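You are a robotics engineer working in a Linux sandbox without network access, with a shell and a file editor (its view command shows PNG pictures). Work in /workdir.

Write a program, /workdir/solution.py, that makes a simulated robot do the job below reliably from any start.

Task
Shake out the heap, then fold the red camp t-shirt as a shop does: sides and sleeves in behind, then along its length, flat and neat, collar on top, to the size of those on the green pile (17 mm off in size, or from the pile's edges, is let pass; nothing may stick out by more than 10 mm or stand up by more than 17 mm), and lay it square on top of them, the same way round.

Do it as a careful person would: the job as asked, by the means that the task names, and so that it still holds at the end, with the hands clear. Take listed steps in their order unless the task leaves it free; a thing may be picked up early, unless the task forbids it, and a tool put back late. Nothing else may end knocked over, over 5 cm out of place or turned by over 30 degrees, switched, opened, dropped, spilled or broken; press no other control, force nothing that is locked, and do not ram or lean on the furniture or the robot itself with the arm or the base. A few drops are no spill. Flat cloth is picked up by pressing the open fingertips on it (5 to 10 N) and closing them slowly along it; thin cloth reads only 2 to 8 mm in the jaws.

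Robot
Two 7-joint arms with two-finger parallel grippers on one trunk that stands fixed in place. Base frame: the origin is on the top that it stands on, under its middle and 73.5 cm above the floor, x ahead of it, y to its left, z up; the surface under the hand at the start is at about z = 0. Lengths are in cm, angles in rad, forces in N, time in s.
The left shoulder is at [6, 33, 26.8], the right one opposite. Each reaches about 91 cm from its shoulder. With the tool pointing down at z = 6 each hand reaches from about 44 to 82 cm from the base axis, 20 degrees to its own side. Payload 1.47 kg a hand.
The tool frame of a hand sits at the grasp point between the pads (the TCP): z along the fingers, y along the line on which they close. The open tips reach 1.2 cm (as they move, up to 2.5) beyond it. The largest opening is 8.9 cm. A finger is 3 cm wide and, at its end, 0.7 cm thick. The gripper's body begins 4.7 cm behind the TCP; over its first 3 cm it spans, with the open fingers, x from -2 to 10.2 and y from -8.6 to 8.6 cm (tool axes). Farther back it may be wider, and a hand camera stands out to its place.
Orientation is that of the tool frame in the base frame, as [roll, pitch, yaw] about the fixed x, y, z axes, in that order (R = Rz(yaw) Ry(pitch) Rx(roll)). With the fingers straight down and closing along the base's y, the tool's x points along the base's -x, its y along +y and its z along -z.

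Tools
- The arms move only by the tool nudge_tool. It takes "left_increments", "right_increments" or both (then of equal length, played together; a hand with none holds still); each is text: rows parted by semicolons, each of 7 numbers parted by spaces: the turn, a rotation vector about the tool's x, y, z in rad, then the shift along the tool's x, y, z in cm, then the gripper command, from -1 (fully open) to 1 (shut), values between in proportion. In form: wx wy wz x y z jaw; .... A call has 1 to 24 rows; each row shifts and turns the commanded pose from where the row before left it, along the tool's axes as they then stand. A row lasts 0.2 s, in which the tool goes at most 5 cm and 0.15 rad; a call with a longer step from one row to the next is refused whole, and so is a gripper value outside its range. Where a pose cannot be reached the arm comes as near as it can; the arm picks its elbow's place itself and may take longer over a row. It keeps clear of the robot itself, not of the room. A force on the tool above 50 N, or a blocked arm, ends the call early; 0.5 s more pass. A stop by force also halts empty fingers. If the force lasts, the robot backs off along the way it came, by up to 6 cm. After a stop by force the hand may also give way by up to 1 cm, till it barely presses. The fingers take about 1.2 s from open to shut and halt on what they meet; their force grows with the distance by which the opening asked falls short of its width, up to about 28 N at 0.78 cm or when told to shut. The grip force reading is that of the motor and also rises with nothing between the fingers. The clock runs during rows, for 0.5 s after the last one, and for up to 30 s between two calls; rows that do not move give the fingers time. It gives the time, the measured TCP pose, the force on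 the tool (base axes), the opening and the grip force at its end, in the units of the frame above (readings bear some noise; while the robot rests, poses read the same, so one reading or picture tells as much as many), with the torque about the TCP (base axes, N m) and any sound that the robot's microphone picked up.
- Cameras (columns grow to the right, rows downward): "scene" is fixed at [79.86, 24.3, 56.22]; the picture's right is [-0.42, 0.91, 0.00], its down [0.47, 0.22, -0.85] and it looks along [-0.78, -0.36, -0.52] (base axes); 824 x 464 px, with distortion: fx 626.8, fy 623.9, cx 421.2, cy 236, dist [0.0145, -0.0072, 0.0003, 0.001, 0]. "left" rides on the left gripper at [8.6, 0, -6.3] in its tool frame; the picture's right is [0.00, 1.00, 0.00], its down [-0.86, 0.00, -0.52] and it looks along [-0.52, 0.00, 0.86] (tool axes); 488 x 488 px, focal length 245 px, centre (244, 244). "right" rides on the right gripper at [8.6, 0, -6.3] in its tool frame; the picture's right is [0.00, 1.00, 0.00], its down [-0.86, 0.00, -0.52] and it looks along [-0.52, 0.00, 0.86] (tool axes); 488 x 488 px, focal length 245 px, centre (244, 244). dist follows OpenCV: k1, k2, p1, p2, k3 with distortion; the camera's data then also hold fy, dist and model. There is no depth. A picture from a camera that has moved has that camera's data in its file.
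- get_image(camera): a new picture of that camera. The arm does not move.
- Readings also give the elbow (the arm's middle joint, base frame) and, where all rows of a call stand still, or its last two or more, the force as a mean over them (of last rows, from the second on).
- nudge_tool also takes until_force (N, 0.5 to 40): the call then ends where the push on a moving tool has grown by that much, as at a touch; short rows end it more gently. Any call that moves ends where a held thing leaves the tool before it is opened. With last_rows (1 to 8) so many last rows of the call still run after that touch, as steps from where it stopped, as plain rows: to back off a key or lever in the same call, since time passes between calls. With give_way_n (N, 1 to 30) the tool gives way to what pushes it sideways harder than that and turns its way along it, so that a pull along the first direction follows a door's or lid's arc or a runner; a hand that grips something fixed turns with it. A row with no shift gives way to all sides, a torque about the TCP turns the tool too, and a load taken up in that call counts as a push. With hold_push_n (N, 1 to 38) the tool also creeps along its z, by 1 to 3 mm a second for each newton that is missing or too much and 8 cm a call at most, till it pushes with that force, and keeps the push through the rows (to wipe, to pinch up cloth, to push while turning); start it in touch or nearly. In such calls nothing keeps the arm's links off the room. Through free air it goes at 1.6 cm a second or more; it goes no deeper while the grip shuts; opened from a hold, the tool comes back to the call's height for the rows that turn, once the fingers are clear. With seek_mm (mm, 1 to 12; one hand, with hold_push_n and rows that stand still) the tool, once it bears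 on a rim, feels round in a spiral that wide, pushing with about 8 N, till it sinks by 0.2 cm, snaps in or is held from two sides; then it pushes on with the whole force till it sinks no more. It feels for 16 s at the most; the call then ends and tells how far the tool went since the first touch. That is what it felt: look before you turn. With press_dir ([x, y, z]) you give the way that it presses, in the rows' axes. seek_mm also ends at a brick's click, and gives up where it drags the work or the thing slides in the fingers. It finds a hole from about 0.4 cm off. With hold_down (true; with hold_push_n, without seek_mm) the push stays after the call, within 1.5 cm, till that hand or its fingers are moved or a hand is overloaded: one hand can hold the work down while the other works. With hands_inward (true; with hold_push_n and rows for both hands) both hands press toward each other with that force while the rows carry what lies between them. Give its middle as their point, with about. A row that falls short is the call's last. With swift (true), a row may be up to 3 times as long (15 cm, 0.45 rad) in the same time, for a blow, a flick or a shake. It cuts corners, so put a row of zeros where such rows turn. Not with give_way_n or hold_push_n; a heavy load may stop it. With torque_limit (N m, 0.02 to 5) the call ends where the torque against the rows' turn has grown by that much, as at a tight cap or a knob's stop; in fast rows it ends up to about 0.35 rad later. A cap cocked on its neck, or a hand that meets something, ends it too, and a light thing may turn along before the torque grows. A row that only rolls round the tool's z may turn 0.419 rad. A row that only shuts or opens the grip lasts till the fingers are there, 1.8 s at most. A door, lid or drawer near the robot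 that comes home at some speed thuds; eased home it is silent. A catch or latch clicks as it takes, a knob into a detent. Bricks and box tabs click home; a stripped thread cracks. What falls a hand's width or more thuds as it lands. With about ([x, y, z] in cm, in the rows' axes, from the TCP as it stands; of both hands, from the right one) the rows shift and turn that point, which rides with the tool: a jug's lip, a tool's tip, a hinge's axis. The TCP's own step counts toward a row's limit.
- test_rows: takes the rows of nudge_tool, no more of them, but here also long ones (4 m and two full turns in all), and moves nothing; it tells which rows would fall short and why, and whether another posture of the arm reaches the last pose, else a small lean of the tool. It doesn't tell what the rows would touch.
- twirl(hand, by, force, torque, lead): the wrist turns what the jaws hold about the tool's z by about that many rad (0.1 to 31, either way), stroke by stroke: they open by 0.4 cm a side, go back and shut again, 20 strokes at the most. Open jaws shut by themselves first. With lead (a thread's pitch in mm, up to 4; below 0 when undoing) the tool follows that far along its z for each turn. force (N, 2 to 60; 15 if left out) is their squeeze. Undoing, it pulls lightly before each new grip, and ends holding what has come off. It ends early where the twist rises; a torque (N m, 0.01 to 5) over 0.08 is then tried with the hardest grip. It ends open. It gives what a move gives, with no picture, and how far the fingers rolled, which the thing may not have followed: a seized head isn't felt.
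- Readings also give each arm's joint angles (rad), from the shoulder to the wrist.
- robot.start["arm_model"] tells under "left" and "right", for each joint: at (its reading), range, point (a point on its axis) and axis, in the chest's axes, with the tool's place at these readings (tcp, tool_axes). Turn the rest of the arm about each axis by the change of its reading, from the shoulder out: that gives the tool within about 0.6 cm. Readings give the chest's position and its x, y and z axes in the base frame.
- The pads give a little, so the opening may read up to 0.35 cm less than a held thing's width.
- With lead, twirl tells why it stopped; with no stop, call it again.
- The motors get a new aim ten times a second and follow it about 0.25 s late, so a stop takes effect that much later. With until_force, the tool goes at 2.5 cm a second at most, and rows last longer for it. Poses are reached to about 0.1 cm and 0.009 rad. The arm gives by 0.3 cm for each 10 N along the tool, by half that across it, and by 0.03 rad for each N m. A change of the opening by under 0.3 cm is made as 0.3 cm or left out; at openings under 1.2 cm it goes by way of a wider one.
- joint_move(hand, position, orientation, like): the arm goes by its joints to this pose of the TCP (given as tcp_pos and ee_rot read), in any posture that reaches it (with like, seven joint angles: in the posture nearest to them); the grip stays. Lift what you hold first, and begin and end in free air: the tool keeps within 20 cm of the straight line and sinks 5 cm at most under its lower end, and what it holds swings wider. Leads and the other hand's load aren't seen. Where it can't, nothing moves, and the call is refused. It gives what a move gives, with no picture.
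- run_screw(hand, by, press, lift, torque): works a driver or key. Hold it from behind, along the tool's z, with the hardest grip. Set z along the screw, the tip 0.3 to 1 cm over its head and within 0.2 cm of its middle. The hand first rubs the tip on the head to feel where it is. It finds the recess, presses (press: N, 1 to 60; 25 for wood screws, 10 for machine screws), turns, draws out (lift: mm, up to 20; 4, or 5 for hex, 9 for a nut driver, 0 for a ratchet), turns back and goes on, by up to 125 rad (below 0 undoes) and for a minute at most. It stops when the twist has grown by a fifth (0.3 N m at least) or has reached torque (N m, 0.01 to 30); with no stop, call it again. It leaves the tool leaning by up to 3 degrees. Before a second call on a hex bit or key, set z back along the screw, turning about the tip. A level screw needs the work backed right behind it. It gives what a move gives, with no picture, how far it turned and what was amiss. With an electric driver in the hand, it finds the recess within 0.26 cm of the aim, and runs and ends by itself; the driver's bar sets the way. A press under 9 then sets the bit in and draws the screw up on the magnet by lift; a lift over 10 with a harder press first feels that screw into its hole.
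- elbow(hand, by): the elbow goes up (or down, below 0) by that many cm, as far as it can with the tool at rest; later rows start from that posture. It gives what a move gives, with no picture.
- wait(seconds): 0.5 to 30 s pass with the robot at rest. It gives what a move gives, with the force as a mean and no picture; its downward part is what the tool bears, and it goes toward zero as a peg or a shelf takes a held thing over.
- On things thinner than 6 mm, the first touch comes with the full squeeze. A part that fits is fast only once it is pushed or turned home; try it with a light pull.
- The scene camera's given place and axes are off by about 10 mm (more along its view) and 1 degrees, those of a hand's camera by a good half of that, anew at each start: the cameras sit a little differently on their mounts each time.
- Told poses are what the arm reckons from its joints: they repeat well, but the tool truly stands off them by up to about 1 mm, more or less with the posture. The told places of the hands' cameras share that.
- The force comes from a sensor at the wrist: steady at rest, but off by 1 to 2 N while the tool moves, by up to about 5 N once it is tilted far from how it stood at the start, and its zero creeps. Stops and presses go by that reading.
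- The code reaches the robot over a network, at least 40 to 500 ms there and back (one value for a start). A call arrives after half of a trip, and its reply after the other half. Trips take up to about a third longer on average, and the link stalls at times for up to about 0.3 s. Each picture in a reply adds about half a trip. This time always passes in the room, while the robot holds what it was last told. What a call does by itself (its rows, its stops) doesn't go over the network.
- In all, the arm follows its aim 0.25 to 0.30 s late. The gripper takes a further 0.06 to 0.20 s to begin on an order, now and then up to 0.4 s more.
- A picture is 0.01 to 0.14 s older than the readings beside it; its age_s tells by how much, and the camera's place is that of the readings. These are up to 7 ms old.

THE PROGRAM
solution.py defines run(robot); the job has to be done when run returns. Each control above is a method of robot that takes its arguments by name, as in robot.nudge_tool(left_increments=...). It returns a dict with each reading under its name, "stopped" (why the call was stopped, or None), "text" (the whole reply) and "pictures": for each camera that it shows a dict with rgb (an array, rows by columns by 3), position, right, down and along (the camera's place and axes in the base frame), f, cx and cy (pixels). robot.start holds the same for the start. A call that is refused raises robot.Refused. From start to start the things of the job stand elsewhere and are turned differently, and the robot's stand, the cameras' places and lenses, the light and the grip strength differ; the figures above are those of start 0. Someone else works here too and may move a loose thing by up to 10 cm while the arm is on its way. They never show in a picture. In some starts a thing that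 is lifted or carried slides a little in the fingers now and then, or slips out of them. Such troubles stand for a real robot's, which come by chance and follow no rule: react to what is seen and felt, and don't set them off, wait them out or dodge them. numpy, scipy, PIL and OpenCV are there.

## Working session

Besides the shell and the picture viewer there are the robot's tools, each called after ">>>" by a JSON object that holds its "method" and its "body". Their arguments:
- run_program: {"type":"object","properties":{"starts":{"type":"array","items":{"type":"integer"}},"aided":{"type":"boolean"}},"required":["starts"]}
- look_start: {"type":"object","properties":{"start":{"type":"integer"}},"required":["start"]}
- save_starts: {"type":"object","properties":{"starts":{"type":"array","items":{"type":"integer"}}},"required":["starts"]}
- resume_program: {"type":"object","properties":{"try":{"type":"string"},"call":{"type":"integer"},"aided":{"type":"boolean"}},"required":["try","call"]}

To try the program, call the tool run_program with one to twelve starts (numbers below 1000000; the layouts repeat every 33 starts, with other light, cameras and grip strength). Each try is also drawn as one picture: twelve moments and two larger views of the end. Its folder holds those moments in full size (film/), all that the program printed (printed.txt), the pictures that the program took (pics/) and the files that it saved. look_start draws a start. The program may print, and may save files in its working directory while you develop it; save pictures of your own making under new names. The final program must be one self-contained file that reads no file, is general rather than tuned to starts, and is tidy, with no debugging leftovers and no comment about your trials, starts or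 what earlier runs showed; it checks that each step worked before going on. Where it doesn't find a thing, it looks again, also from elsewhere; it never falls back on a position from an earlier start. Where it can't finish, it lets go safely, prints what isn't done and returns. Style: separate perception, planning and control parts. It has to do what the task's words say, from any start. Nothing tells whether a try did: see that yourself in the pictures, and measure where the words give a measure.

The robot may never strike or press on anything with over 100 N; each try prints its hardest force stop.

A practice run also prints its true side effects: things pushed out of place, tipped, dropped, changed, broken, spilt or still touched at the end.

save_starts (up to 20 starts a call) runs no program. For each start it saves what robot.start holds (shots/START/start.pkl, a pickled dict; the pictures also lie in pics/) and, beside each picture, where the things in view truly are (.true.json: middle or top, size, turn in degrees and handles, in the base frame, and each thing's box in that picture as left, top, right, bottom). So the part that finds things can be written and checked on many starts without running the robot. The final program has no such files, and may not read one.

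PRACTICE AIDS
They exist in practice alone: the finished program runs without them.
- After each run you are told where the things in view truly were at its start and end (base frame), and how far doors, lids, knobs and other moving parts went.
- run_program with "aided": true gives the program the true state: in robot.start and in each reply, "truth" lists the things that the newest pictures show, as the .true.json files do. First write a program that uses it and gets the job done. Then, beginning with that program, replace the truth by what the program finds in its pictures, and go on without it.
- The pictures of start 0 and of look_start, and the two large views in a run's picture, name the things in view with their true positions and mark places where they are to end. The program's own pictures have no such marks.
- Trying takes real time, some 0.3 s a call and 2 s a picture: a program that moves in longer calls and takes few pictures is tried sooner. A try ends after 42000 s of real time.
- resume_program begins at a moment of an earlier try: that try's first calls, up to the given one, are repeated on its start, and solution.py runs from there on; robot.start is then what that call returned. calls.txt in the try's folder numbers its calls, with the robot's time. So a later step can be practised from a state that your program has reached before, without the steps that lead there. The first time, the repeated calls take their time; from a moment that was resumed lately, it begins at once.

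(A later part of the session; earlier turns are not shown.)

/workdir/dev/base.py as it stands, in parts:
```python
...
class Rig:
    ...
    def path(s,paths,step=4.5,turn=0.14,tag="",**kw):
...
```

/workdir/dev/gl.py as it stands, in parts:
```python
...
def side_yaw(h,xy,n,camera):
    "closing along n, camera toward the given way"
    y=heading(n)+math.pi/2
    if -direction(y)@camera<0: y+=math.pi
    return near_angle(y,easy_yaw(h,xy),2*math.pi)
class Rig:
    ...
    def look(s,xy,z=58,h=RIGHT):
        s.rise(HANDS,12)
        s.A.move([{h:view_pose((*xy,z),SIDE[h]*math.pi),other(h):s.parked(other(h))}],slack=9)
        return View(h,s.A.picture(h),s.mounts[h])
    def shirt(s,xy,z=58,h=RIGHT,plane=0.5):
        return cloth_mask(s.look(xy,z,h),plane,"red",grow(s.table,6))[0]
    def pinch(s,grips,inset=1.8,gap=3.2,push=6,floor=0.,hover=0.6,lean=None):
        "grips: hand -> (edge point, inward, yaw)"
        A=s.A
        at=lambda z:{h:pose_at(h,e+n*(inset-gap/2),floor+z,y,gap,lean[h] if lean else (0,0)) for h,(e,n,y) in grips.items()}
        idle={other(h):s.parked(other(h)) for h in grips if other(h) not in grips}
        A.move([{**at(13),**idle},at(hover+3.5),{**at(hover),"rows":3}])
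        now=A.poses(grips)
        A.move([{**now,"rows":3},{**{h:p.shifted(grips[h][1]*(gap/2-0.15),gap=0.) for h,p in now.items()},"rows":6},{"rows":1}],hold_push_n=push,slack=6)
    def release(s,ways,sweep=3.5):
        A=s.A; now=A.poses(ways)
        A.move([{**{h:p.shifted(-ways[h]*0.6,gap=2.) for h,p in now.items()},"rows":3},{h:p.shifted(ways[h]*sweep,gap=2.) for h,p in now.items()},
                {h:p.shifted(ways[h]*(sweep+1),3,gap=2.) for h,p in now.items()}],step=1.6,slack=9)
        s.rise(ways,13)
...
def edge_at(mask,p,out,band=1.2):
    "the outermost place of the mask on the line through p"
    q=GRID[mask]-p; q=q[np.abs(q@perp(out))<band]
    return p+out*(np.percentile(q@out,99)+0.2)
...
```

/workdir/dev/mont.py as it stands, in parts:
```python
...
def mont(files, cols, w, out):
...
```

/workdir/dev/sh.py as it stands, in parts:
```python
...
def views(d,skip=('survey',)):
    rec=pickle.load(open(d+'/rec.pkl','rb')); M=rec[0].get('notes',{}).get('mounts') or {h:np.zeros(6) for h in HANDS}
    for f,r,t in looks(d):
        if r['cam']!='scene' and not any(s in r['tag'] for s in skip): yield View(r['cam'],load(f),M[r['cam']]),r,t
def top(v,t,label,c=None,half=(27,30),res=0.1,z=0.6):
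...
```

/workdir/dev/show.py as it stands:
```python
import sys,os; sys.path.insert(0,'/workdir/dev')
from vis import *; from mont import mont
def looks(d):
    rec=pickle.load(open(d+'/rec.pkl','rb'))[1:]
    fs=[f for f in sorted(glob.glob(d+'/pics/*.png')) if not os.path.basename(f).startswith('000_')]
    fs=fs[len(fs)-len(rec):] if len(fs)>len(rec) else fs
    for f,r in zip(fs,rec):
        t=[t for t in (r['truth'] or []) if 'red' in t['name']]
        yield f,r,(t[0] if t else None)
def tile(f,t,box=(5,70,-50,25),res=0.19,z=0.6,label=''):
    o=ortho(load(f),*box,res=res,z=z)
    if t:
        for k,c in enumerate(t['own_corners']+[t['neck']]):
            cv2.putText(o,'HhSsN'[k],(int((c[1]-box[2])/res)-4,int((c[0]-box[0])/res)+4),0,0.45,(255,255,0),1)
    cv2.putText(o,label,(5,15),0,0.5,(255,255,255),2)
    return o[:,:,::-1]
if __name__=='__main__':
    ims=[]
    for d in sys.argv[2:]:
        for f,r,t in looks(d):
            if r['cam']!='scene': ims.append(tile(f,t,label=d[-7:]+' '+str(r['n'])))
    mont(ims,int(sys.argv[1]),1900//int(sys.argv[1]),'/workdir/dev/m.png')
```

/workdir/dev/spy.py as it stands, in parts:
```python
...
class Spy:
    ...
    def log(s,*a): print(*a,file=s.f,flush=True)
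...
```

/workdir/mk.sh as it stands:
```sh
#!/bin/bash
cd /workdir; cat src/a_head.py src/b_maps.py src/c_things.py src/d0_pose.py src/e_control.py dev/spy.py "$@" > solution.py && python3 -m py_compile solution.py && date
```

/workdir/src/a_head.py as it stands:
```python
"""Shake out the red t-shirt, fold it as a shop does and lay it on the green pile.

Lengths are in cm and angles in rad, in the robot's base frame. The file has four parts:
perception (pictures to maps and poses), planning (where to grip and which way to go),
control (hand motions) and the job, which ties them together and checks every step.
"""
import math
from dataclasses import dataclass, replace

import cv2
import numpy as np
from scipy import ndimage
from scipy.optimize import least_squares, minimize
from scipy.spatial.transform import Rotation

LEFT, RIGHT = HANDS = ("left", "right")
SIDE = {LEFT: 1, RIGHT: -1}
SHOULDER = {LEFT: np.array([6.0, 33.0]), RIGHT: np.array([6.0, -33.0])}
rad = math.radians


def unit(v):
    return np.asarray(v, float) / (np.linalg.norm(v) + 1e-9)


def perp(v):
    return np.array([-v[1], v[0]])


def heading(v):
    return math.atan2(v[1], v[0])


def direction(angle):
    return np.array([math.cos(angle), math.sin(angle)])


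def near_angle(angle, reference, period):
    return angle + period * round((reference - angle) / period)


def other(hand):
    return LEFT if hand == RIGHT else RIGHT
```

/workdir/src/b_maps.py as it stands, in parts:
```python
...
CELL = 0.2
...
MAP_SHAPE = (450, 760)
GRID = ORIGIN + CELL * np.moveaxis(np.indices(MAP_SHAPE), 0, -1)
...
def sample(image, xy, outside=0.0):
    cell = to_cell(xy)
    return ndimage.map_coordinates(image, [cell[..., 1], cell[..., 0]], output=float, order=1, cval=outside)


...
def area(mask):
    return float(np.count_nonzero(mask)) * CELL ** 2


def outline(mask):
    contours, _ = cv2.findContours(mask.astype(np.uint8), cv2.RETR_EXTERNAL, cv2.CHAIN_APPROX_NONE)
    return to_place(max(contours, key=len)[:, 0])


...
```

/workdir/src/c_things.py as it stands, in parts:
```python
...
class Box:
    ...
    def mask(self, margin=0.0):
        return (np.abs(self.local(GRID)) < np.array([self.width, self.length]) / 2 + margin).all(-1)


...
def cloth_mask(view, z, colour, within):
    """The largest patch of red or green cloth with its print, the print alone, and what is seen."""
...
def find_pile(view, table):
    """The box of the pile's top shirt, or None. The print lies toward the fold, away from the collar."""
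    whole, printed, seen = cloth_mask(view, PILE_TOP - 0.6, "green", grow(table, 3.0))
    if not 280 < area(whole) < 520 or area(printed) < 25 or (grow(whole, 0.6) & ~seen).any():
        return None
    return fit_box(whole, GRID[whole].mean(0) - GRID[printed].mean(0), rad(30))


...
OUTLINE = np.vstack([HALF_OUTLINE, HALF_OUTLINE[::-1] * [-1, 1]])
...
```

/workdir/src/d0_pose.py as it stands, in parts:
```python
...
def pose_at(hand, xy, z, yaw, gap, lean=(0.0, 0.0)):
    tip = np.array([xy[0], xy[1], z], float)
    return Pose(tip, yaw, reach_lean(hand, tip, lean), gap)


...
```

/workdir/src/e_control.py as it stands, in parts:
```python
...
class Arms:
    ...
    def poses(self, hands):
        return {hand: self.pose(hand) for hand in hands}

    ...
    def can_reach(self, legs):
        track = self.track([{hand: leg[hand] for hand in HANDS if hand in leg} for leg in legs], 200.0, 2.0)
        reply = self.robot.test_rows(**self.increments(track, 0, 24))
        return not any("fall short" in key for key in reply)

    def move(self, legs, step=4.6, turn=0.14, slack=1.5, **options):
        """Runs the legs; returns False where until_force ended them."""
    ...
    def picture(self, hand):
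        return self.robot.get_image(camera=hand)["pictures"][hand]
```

View /workdir/start0/pics/000_scene.png

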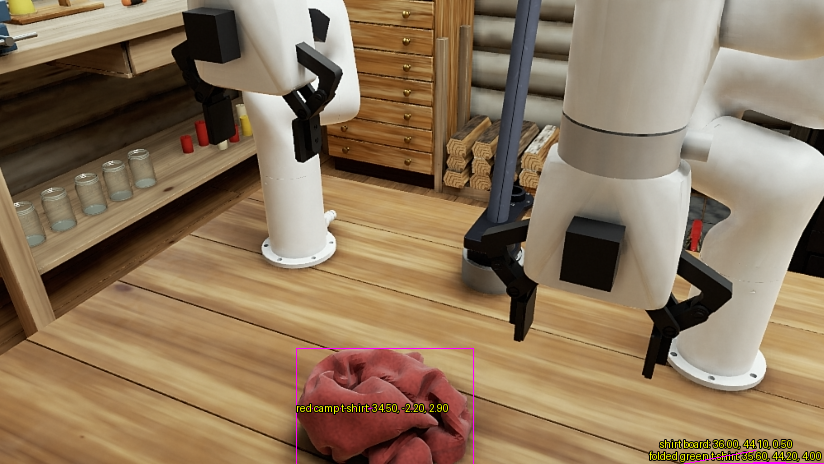

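View /workdir/dev/m.png

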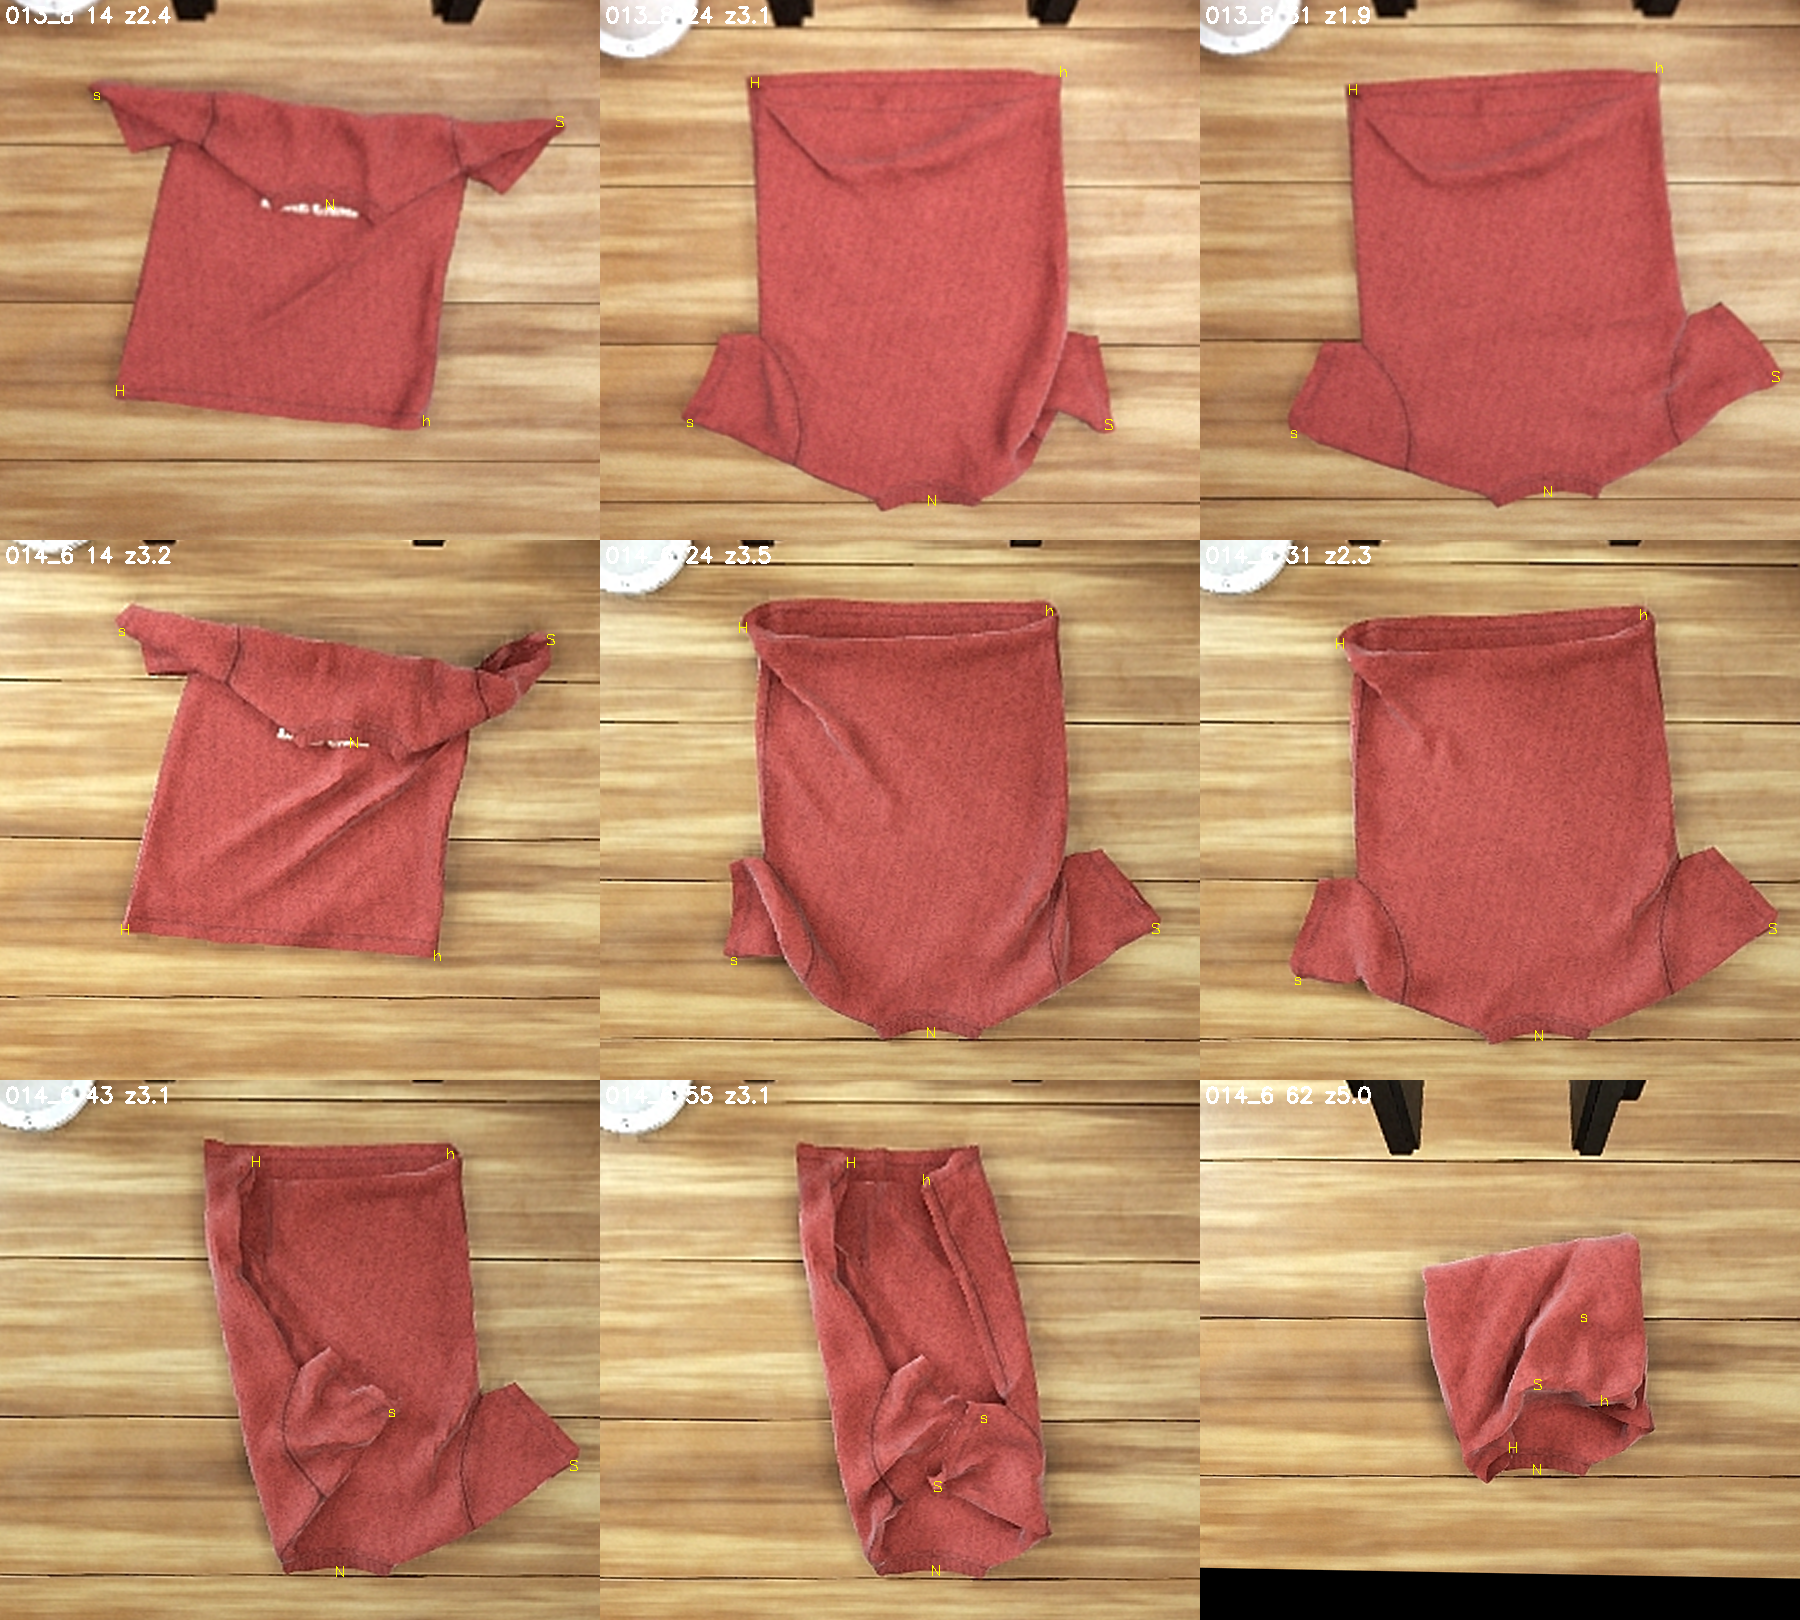

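```bash
cd /workdir && cat dev/vis.py dev/mont.py dev/f1.py | head -130; python3 dev/show.py 7 runs/008_start{1,11,17,19,23,6,8,9} && python3 -c "
from PIL import Image; print(Image.open('/workdir/dev/m.png').size)"; nproc
```

```text
import json, numpy as np, cv2, pickle, glob
def load(path):
    d=json.load(open(path[:-4]+'.json'))
    d={k:(np.array(v,float) if isinstance(v,list) else v) for k,v in d.items()}
    d['rgb']=cv2.imread(path)[:,:,::-1].copy()
    return d
def project(p,P):
    q=np.asarray(P,float)-p['position']
    z=q@p['along']; zz=np.where(z>1e-3,z,np.nan)
    x=q@p['right']/zz; y=q@p['down']/zz
    if 'dist' in p:
        k1,k2,p1,p2,k3=p['dist']; r2=x*x+y*y; s=1+k1*r2+k2*r2**2+k3*r2**3
        x,y=x*s+2*p1*x*y+p2*(r2+2*x*x),y*s+p1*(r2+2*y*y)+2*p2*x*y
    return np.stack([p['cx']+p['f']*x-0.5,p['cy']+p.get('fy',p['f'])*y-0.5],-1)
def ortho(p,x0=-20,x1=90,y0=-80,y1=80,res=0.25,z=0,img=None):
    "rows = x (down), cols = y (right)"
    X,Y=np.meshgrid(np.arange(x0,x1,res),np.arange(y0,y1,res),indexing='ij')
    uv=np.nan_to_num(project(p,np.stack([X,Y,np.full_like(X,z)],-1)),nan=-10).astype(np.float32)
    return cv2.remap(p['rgb'] if img is None else img,uv[...,0],uv[...,1],cv2.INTER_LINEAR)
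def grid(im,x0,y0,res,step=10):
    im=im.copy()
    for x in range(int(np.ceil(x0/step))*step,int(x0+im.shape[0]*res),step):
        r=int((x-x0)/res); im[r,::3]=(0,255,255); cv2.putText(im,str(x),(2,r-2),0,0.35,(0,255,255),1)
    for y in range(int(np.ceil(y0/step))*step,int(y0+im.shape[1]*res),step):
        c=int((y-y0)/res); im[::3,c]=(0,255,255); cv2.putText(im,str(y),(c+2,10),0,0.35,(0,255,255),1)
    return im
import cv2, numpy as np, sys
def mont(files, cols, w, out):
    ims=[]
    for f in files:
        im=cv2.imread(f) if isinstance(f,str) else f
        h=int(im.shape[0]*w/im.shape[1]); im=cv2.resize(im,(w,h),interpolation=cv2.INTER_AREA)
        if isinstance(f,str): cv2.putText(im,f[-28:],(3,12),0,0.4,(255,255,0),1)
        ims.append(im)
    H=max(i.shape[0] for i in ims)
    ims=[np.pad(i,((0,H-i.shape[0]),(0,0),(0,0))) for i in ims]
    while len(ims)%cols: ims.append(np.zeros_like(ims[0]))
    cv2.imwrite(out,np.vstack([np.hstack(ims[i:i+cols]) for i in range(0,len(ims),cols)]))
if __name__=='__main__':
    mont(sys.argv[4:],int(sys.argv[2]),int(sys.argv[3]),sys.argv[1])
def TP(tip,yaw,gap,lean=(0,0)):
    p=Pose(np.zeros(3),yaw,np.array(lean,float),gap); p.pos=np.array(tip,float)-2.5*p.rot()[:,2]; return p
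def top_view(h,xy,height=60,yaw=None,gap=0.):
    yaw=mid_yaw(h,xy) if yaw is None else yaw
    p=Pose(np.zeros(3),yaw,-direction(yaw)*rad(13.5),gap)
    p.pos=np.array([*xy,height])-p.rot()@np.array([8.6,0,-6.3]); return p
def park(A,h,z=35):
    xy=[32,SHOULDER[h][1]*1.05]; m=mid_yaw(h,xy)
    return P(h,[*xy,z],float(np.clip(A.aim[h].yaw,m-2.2,m+2.2)),4)
def observe(A,xy,height=58,h="right",tag="observe"):
    A.move([{h:top_view(h,xy,height,yaw=-math.pi if h=="right" else math.pi,gap=4),other(h):park(A,other(h))}],tag=tag)
    return A.look(h)
def grip_yaw(h,xy,d): return near_angle(heading(d),mid_yaw(h,xy),math.pi)
def close_yaw(h,xy,d,away=None):
    "fingers close along d"
    y=grip_yaw(h,xy,perp(d))
    if away is not None and -direction(y)@away<0:
        m=mid_yaw(h,xy); y+=math.pi if y<m else -math.pi
    return y
def edge_pinch(A,tg,gap=3.5,push=6,shift=1.0):
    "tg: hand -> (inner finger's place, inward direction, yaw)"
    at=lambda z,g,k:{h:P(h,[*(q-n*k),z],y,g) for h,(q,n,y) in tg.items()}
    A.move([at(14,gap,gap/2),at(7,gap,gap/2),{**at(3.0,gap,gap/2),"rows":3}],tag="approach")
    now={h:A.measured(h,A.aim[h]) for h in tg}
    A.move([{**now,"rows":3},{**{h:replace(p,gap=0.,pos=p.pos+[*(tg[h][1]*max(0.07,shift*gap/2)),0]) for h,p in now.items()},"rows":6},{"rows":1}],hold_push_n=push,tag="pinch")
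def tip(A,h): p=A.measured(h,A.aim[h]); return p.pos+2.5*p.rot()[:,2]
def fold(A,hands,c,n,k=0.75,tilt=45,zend=1.5,short=1.0,steps=10):
    t0={h:tip(A,h) for h in hands}; legs=[]
    for i in range(1,steps+1):
        f=i/steps; a=math.pi*f; leg={}
        for h in hands:
            d=(c-t0[h][:2])@n
            xy=t0[h][:2]+n*(2*d-short)*(1-math.cos(a))/2
            leg[h]=TP([*xy,t0[h][2]+(zend-t0[h][2])*f+k*d*math.sin(a)],A.aim[h].yaw,0,-n*rad(tilt)*f)
        legs.append(leg)
    A.move(legs,tag="fold",step=3.5)
    A.look(hands[0])
    end=legs[-1]
    A.move([{**{h:replace(p,gap=2.5) for h,p in end.items()},"rows":2},{h:replace(p,gap=2.5,pos=p.pos-4*p.rot()[:,2]) for h,p in end.items()},
            {h:P(h,p.pos+[*(n*3),14],p.yaw,3.5) for h,p in end.items()}],tag="release")
def frame(T):
    C=np.array(T["own_corners"])[:,:2]; N=np.array(T["neck"])[:2]; o=(C[0]+C[1])/2; v=unit(N-o); u=perp(v)
    return C,N,o,u,v
def run(robot):
    robot=Spy(robot); A=Arms(robot); R,L="right","left"
    A.look(R); C,N,o,u,v=frame(robot.truth); mid=(o+N)/2
    sl=sorted(C[2:],key=lambda t:t[1]); tg={}
    for h,t,s in ((R,sl[0],-1),(L,sl[1],1)):
        q=t-v*2.5-s*u*1.8; tg[h]=(q,-s*u,close_yaw(h,q,u))
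    edge_pinch(A,tg); A.look(R); A.look(L)
    goal={R:o+v*30.5-u*22,L:o+v*30.5+u*22}
    A.move([{h:TP([*(tip(A,h)[:2]+goal[h])/2,5],A.aim[h].yaw,0) for h in HANDS},{h:TP([*goal[h],3],A.aim[h].yaw,0) for h in HANDS},{h:TP([*goal[h],0.8],A.aim[h].yaw,0) for h in HANDS}],step=2,tag="pull")
    A.move([{**{h:TP([*goal[h],0.8],A.aim[h].yaw,3) for h in HANDS},"rows":2},{h:TP([*goal[h],12],A.aim[h].yaw,3) for h in HANDS}],tag="release")
    observe(A,mid); C,N,o,u,v=frame(robot.truth)
    for s in (-1,1):
        hem=max(C[:2],key=lambda t:s*(t-o)@u); slv=max(C[2:],key=lambda t:s*(t-o)@u); n=-s*u
        hh,hs=(L,R) if s<0 else (R,L)
        q1=hem+v*2.5+n*2.5; q2=slv-v*3.5+n*4
        edge_pinch(A,{hh:(q1,n,close_yaw(hh,q1,n,-v)),hs:(q2,n,close_yaw(hs,q2,n,v))})
        fold(A,[hh,hs],o+s*u*9.45,n)
        observe(A,mid)
    tg={}
    for h,s in ((R,-1),(L,1)):
        q=N-v*3.8+s*u*6.8; tg[h]=(q,-v,close_yaw(h,q,v,s*u))
    edge_pinch(A,tg)
    fold(A,[R,L],N-v*22.5,-v,zend=3,steps=14)
    observe(A,o+v*8,height=45)
    A.look("scene")
(1897, 1175)
2
```

View /workdir/dev/m.png

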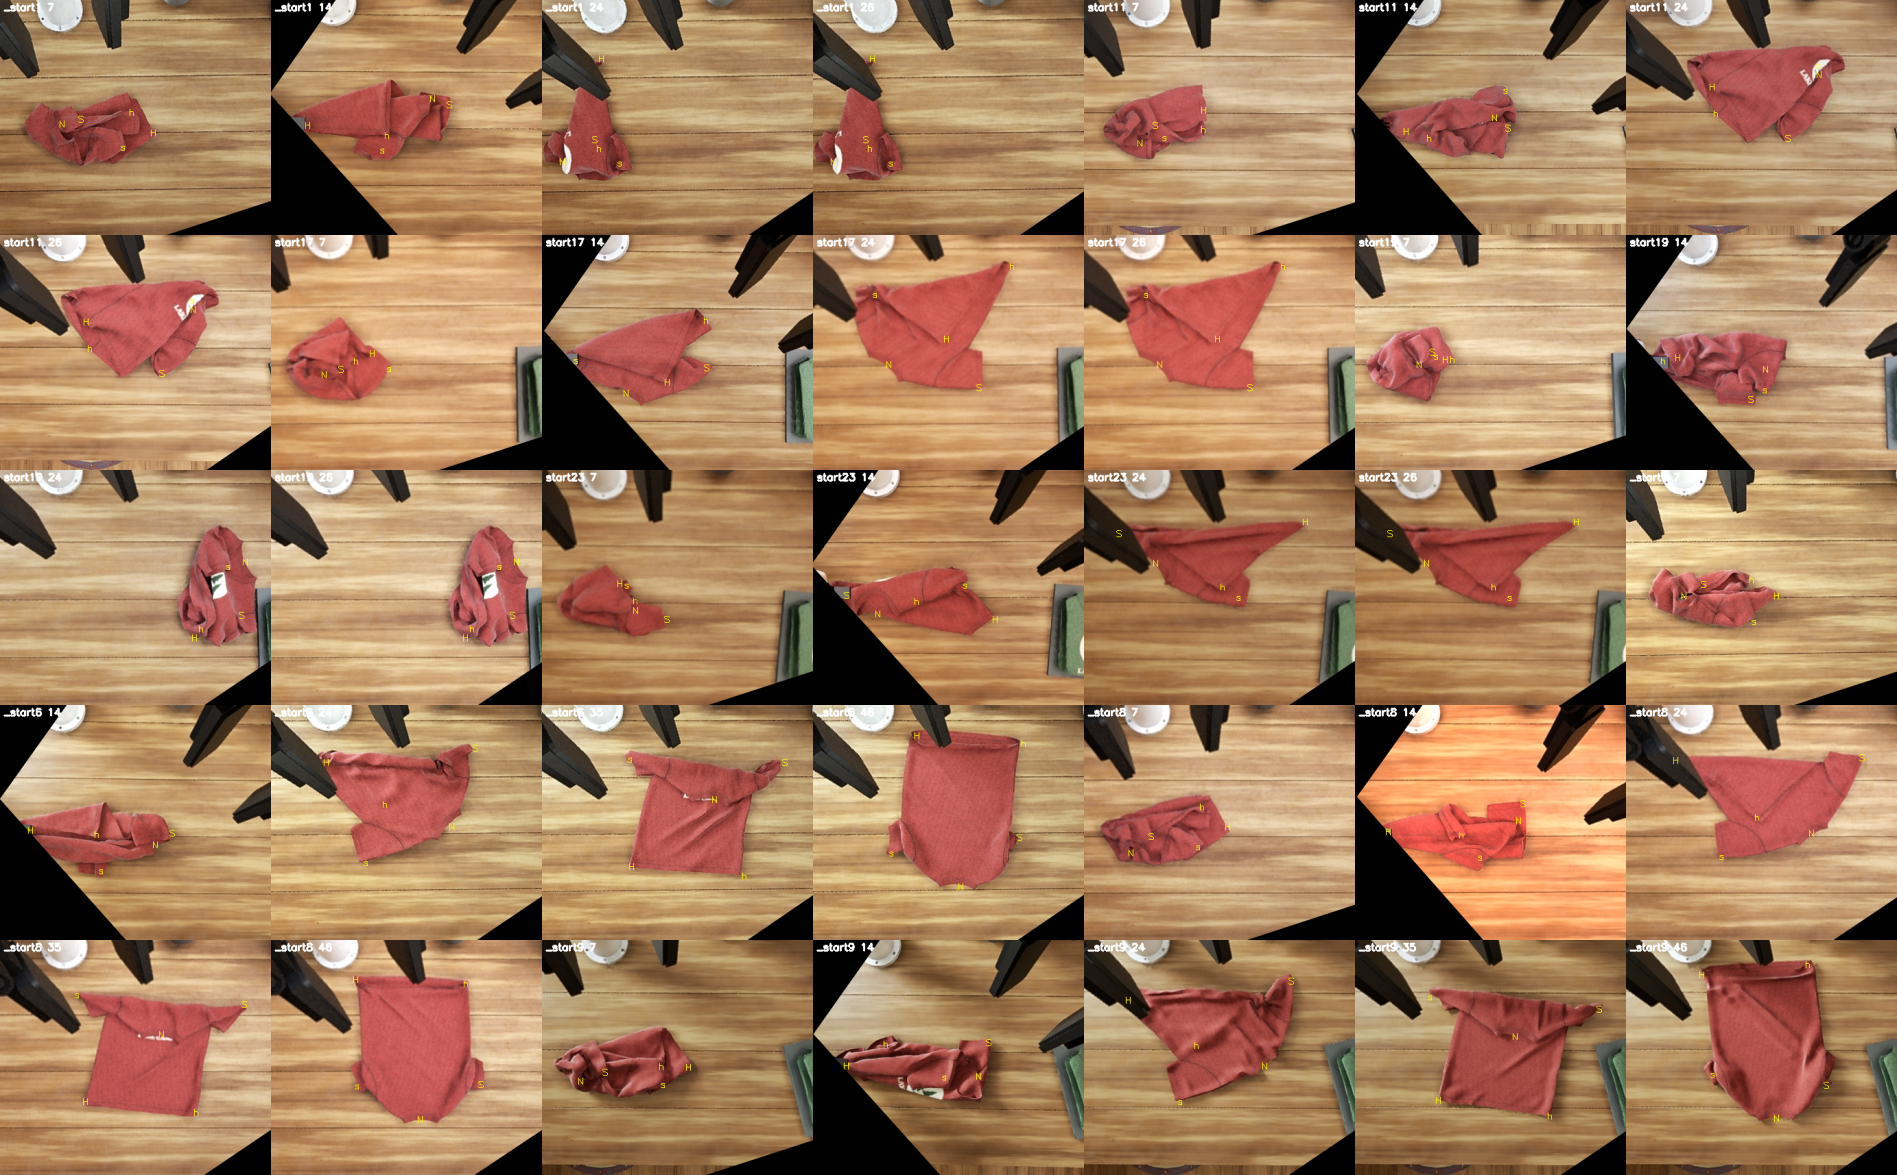

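```bash
cd /workdir && python3 - <<'E'
import sys; sys.path.insert(0,'dev')
from show import *
ims=[]
for d in ('runs/009_start8','runs/010_start8'):
    for f,r,t in looks(d):
        if r['cam']!='scene' and 'observe' in str(r.get('tag')): ims.append(tile(f,t,box=(8,62,-38,22),res=0.12,label=d[-10:]+' '+str(r['n'])+' z'+str(t and t['top_z'])))
print(len(ims)); mont(ims,4,470,'dev/m.png')
E
sed -n 30,70p runs/013_start8/calls.txt | cut -c1-110; cat dev/f2.py
```

```text
5
30 93.7 s get_image
31 95.4 s nudge_tool
32 99.8 s nudge_tool
33 102.7 s nudge_tool
34 107.2 s nudge_tool
35 109.6 s nudge_tool
36 109.8 s get_image
37 110.2 s get_image
38 113.8 s nudge_tool
39 114.1 s get_image
40 114.4 s get_image
41 117.2 s nudge_tool
42 117.4 s get_image
43 117.8 s get_image
44 122.1 s nudge_tool
45 122.3 s get_image
46 122.7 s get_image
47 131.4 s nudge_tool
48 131.7 s get_image
49 136.9 s nudge_tool
50 140.3 s nudge_tool
51 143.1 s nudge_tool
52 146.9 s nudge_tool
53 148.6 s nudge_tool
54 155.4 s nudge_tool
55 157.6 s nudge_tool
56 159.0 s nudge_tool
57 163.2 s nudge_tool
58 163.4 s get_image
59 168.6 s nudge_tool
60 171.4 s nudge_tool
61 173.6 s nudge_tool
62 176.0 s nudge_tool
63 177.4 s nudge_tool
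64 181.2 s nudge_tool
65 181.4 s get_image
66 185.2 s nudge_tool
67 188.0 s nudge_tool
68 190.0 s nudge_tool
69 193.0 s nudge_tool
70 194.6 s nudge_tool
def run(robot):
    robot=Spy(robot); A=Arms(robot); R,L="right","left"
    pic=A.look(R); C,N,o,u,v=frame(robot.truth); mid=(o+N)/2
    Q=cells(red_mask(pic,0.3))
    def edge(s,vv):
        b=Q[np.abs((Q-o)@v-vv)<1]; return o+v*vv+s*u*np.max(s*(b-o)@u)
    for vv,var in ((16,{R:(3.5,2.5,1.),L:(2.5,1.5,1.)}),(8,{R:(3.,1.5,0.),L:(2.,2.7,0.)})):
        S={R:-1,L:1}; n={h:-S[h]*u for h in HANDS}; e={h:edge(S[h],vv) for h in HANDS}
        yaw={h:close_yaw(h,e[h],u,v) for h in HANDS}
        at=lambda z:{h:P(h,[*(e[h]+n[h]*(var[h][1]-var[h][0]/2)),z],yaw[h],var[h][0]) for h in HANDS}
        A.move([at(14),at(6),{**at(3.0),"rows":3}],tag="approach"); A.look(R); A.look(L)
        now={h:A.measured(h,A.aim[h]) for h in HANDS}
        A.move([{**now,"rows":3},{**{h:replace(p,gap=0.,pos=p.pos+[*(n[h]*max(0.07,var[h][2]*var[h][0]/2)),0]) for h,p in now.items()},"rows":6},{"rows":1}],hold_push_n=6,tag="pinch")
        t={h:tip(A,h) for h in HANDS}
        up={h:TP(t[h]+[*(n[h]*1.5),4],yaw[h],0) for h in HANDS}
        A.move([up],step=2,tag="up"); A.look(R); A.look(L)
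        A.move([{h:TP([*(t[h][:2]),0.7],yaw[h],0) for h in HANDS},{**{h:TP([*(t[h][:2]),0.7],yaw[h],2.) for h in HANDS},"rows":2}],step=2,tag="open"); A.look(R); A.look(L)
        A.move([{h:TP([*(t[h][:2]-n[h]*4.5),0.7],yaw[h],2.) for h in HANDS},{h:TP([*(t[h][:2]-n[h]*4.5-v*2),5],yaw[h],2.) for h in HANDS}],step=1.5,tag="sweep"); A.look(R); A.look(L)
    A.move([{h:replace(A.aim[h],pos=A.aim[h].pos+[0,0,15]) for h in HANDS}])
    observe(A,mid,45)
```

View /workdir/dev/m.png

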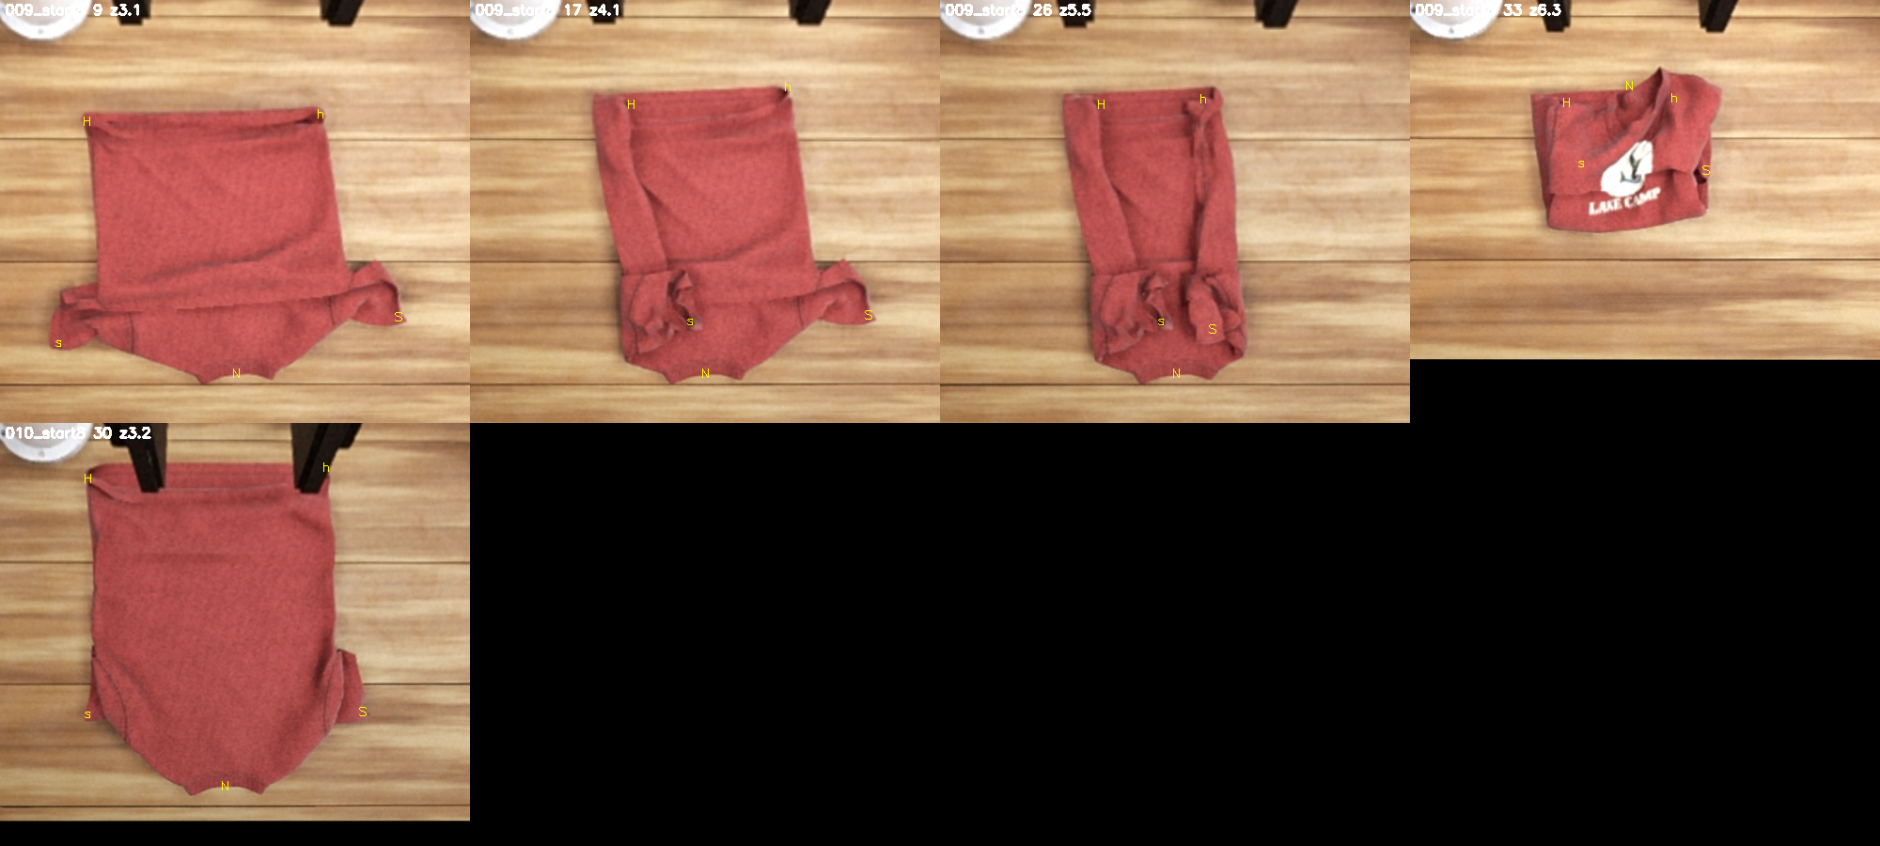

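```bash
cd /workdir && cat > dev/fit.py <<'E'
def dense(polygon, step=1.0):
    ends = zip(polygon, np.roll(polygon, -1, axis=0))
    return np.vstack([np.linspace(a, b, max(1, round(np.linalg.norm(b - a) / step)), endpoint=False) for a, b in ends])


def clearance(mask):
    """Distance to the mask's outline: positive inside, negative outside."""
    inside = cv2.distanceTransform(mask.astype(np.uint8), cv2.DIST_L2, 5)
    outside = cv2.distanceTransform((~mask).astype(np.uint8), cv2.DIST_L2, 5)
    return CELL * np.where(mask, inside - 0.5, 0.5 - outside)


@dataclass
class Spread:
    """The spread shirt: where its hem's middle lies, and the steps for 1 cm across and along it."""
    hem: np.ndarray
    axes: np.ndarray

    def at(self, across, along):
        return self.hem + np.array([across, along]) @ self.axes

    def place(self, points):
        return self.hem + points @ self.axes


def fit_spread(mask, up, points):
    """Lays the given points of the shirt's outline on the mask's outline."""
    depth = clearance(mask)

    def spread_of(x):
        along = direction(x[2])
        axes = np.array([(1 + x[3]) * perp(along) + x[5] * along, (1 + x[4]) * along])
        return Spread(x[:2] - 21.0 * axes[1], axes)

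    def misfit(x):
        return np.concatenate([sample(depth, spread_of(x).place(points), -20.0), 12 * x[3:]])

    guess = np.array([*GRID[mask].mean(0), heading(up), 0, 0, 0])
    for tolerance in (2.0, 0.7, 0.3):
        guess = least_squares(misfit, guess, loss="cauchy", f_scale=tolerance, x_scale=[1, 1, .05, .05, .05, .05], diff_step=None).x
    return spread_of(guess), misfit(guess)[:-3]
E
cat > dev/tf.py <<'E'
from sh import *
exec(open('/workdir/dev/fit.py').read())
ims=[]
for d in ('runs/013_start8','runs/014_start6'):
    for v,r,t in views('/workdir/'+d):
        if r['n'] not in (24,31): continue
        m=cloth_mask(v,0.5,'red',np.ones(MAP_SHAPE,bool))[0]
        S,e=fit_spread(m,np.array([1.,0]),dense(OUTLINE))
        print(S.hem.round(1),S.axes.round(3).tolist(),(np.abs(e)<0.6).mean().round(2),area(m))
        im=top(v,t,str(r['n'])); c=v.eye[:2]
        P=(S.place(OUTLINE)-c+[27,30])[:,::-1]/0.1
        cv2.polylines(im,[P.round().astype(np.int32)],True,(255,255,0),1); ims.append(im)
mont(ims,4,475,'/workdir/dev/m.png')
E
cd dev && python3 tf.py
```

```text
[13.8 -5.8] [[-0.02, 0.979], [1.035, 0.053]] 0.79 1345.6000000000004
[14.5 -6.8] [[-0.091, 1.005], [1.01, 0.107]] 0.9 1418.4400000000003
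[12.9 -5.3] [[-0.012, 0.974], [1.028, 0.057]] 0.82 1351.2000000000003
[14.2 -6.3] [[-0.059, 0.997], [1.012, 0.116]] 0.86 1414.7200000000003
```

View /workdir/dev/m.png

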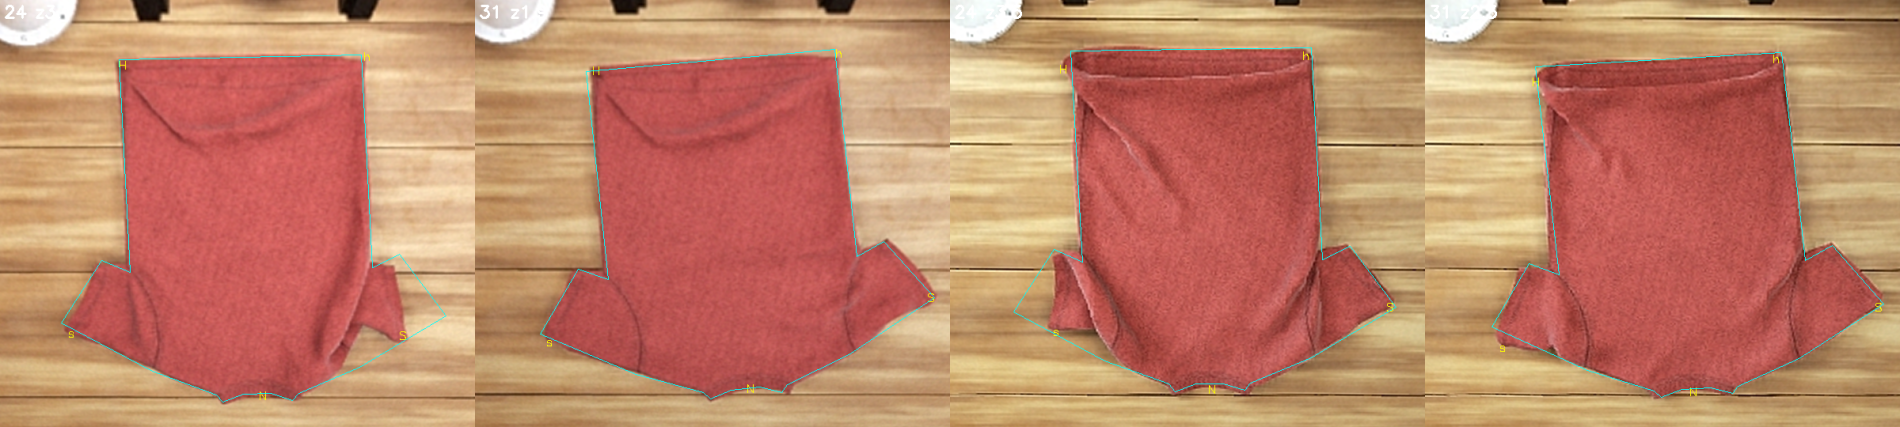

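```bash
cd /workdir && cat > dev/h0.py <<'E'
MOUNTS8={'left':np.array([0,-.0044,.0016,.2877,.2195,-.5161]),'right':np.array([-.0017,-.0061,0,.4196,.4761,-.4492])}
def arc(now,c,n,zend,short,k,tilt,steps,spin=None):
    legs=[]
    for f in np.arange(1,steps+1)/steps:
        a=math.pi*f; leg={}
        for h,p in now.items():
            d=(c-p.tip[:2])@n
            leg[h]=pose_at(h,p.tip[:2]+n*(2*d-short)*(1-math.cos(a))/2,p.tip[2]+(zend[h]-p.tip[2])*f+k*d*math.sin(a),p.yaw+(spin[h]*f if spin else 0),0,p.lean*(1-f)-n*rad(tilt)*f)
        legs.append(leg)
    return legs
def fold_over(G,hands,c,n,zend,short,k=0.7,tilts=(35,25,15,0),steps=10,sweep=2.5,spin=None):
    now=G.A.poses(hands)
    for tilt in tilts:
        legs=arc(now,c,n,zend,short,k,tilt,steps,spin)
        if G.A.can_reach(legs): break
    G.A.move(legs,step=3.5)
    G.release({h:n for h in hands},sweep)
def side_folds(G,S,mid,look=True):
    for hs in (RIGHT,LEFT):
        m=G.shirt(mid)
        if hs==RIGHT: S=fit_spread(m,np.array([1.,0]),dense(OUTLINE))[0]
        s=SIDE[hs]; hh=other(hs); v=unit(S.axes[1]); o=perp(v)*s
        e1=edge_at(m,S.at(s*15.6,3.0),o); e2=edge_at(m,S.at(s*24,31.3),o,0.8)
        G.pinch({hh:(e1,-o,side_yaw(hh,e1,o,v)),hs:(e2,-o,side_yaw(hs,e2,o,v))},inset=1.8)
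        fold_over(G,HANDS,S.at(0,21)+o*9.2,-o,{hh:1.3,hs:1.8},0.9)
    return S
def pile_box(robot):
    t=robot.pile; robot.log("pile",t)
E
cat > dev/h1.py <<'E'
def run(robot):
    robot=Spy(robot); G=Rig(robot); A=G.A; R,L=RIGHT,LEFT; G.mounts=MOUNTS8; robot.notes["mounts"]=G.mounts
    mid=(34,-6); S=side_folds(G,None,mid)
    P=find_pile(G.look((50,38),50,L),G.table); robot.log("pile",P,robot.pile)
    m=G.shirt(mid); v=unit(S.axes[1]); u=perp(v); g={}
    for h in HANDS:
        o=u*SIDE[h]; p=edge_at(m,S.at(0,35),o)-o*2.0; e=edge_at(m,p,v); n=unit(-v-o*0.25); g[h]=(e,n,side_yaw(h,e,n,o))
    G.pinch(g,inset=2.2,gap=3.6,hover=1.2); now=A.poses(HANDS)
    w=np.linalg.norm(now[L].tip-now[R].tip); c=(now[L].tip+now[R].tip)[:2]/2; hang=(c-S.hem)@v
    robot.log("w",w,"hang",hang)
    def both(c,z,ahead,lean=0):
        turn=near_angle(heading(ahead)-heading(v),0,2*math.pi)
        return {h:pose_at(h,c+perp(ahead)*SIDE[h]*w/2,z,now[h].yaw+turn,0,ahead*lean) for h in HANDS}
    a=-P.up; far=P.at(0,-11.1)
    A.move([both(c-v*8,10,v),both(c-v*(hang-6),hang-4,v),both(c-v*(hang-6),hang+9,v)],step=3.5)
    A.picture("scene")
    lower=hang-20.5
    legs=[both(far-a*(lower-1.5),hang+9,a),both(far-a*(lower-1.5),hang+5.5,a),both(far,hang-lower+6,a),both(far-a*19,8.5,a)]
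    robot.log("reach",A.can_reach(legs))
    A.move(legs[:2],step=3,slack=4); A.picture("scene"); A.move(legs[2:],step=2.5,slack=4)
    G.release({h:-a for h in HANDS},2.5)
    G.look(P.centre,42,L); A.picture("scene")
E
./mk.sh dev/gl.py dev/fit.py dev/h0.py dev/h1.py; cat shots/8/pics/000_scene.true.json | head -c 1200
```

```text
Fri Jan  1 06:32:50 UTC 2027
{"time_s": 0.0, "things": [{"name": "red camp t-shirt", "centre": [41.7, -7.1, 2.9], "corners": [[40.2, 3.3, 1.3], [31.1, -11.0, 0.2], [45.8, -15.7, 5.6], [51.9, -5.0, 0.8]], "top_z": 9.2, "own_corners": [[36.8, -3.9, 0.1], [43.1, -4.9, 0.1], [50.1, -4.5, 0.2], [34.6, -9.6, 0.1]], "lies_open": 0.2, "neck": [47.5, -8.3, 1.7], "box": [342, 356, 518, 473]}, {"name": "folded green t-shirt", "centre": [51.6, 40.8, 4.0], "size": [18.9, 22.9, 2.1], "yaw": 76.0, "tilt": 0, "foot_top_z": [3.0, 5.1], "box": [692, 286, 850, 411]}]}
```

>>> {"method": "resume_program", "body": {"try": "013_start8", "call": 64, "aided": true}}

```text
start 8: the program ran to its end; ended at 263 s after 34 calls; force stops 0; side effects: none; picture: runs/015_start8/film.png
truly, at the start (base frame, cm): red camp t-shirt middle [41.7, -7.1, 2.9], its own corners (two of the hem, then the upper outer ends) [[36.8, -3.9, 0.1], [43.1, -4.9, 0.1], [50.1, -4.5, 0.2], [34.6, -9.6, 0.1]], the middle of its top edge [47.5, -8.3, 1.7], 20% lying open; folded green t-shirt middle [51.6, 40.8, 4.0], turned 76.0 degrees
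truly, at the end (base frame, cm): red camp t-shirt middle [52.4, 40.6, 6.3], its own corners (two of the hem, then the upper outer ends) [[45.3, 36.2, 5.2], [44.6, 47.7, 5.2], [54.0, 39.6, 6.7], [54.0, 28.0, 0.1]], the middle of its top edge [41.2, 42.5, 7.2], 29% lying open; folded green t-shirt middle [51.6, 40.8, 4.0], turned 76.0 degrees; folded green t-shirt middle [51.7, 40.6, 1.9], turned 73.0 degrees; shirt board middle [51.8, 40.4, 0.5], turned 74.0 degrees
```

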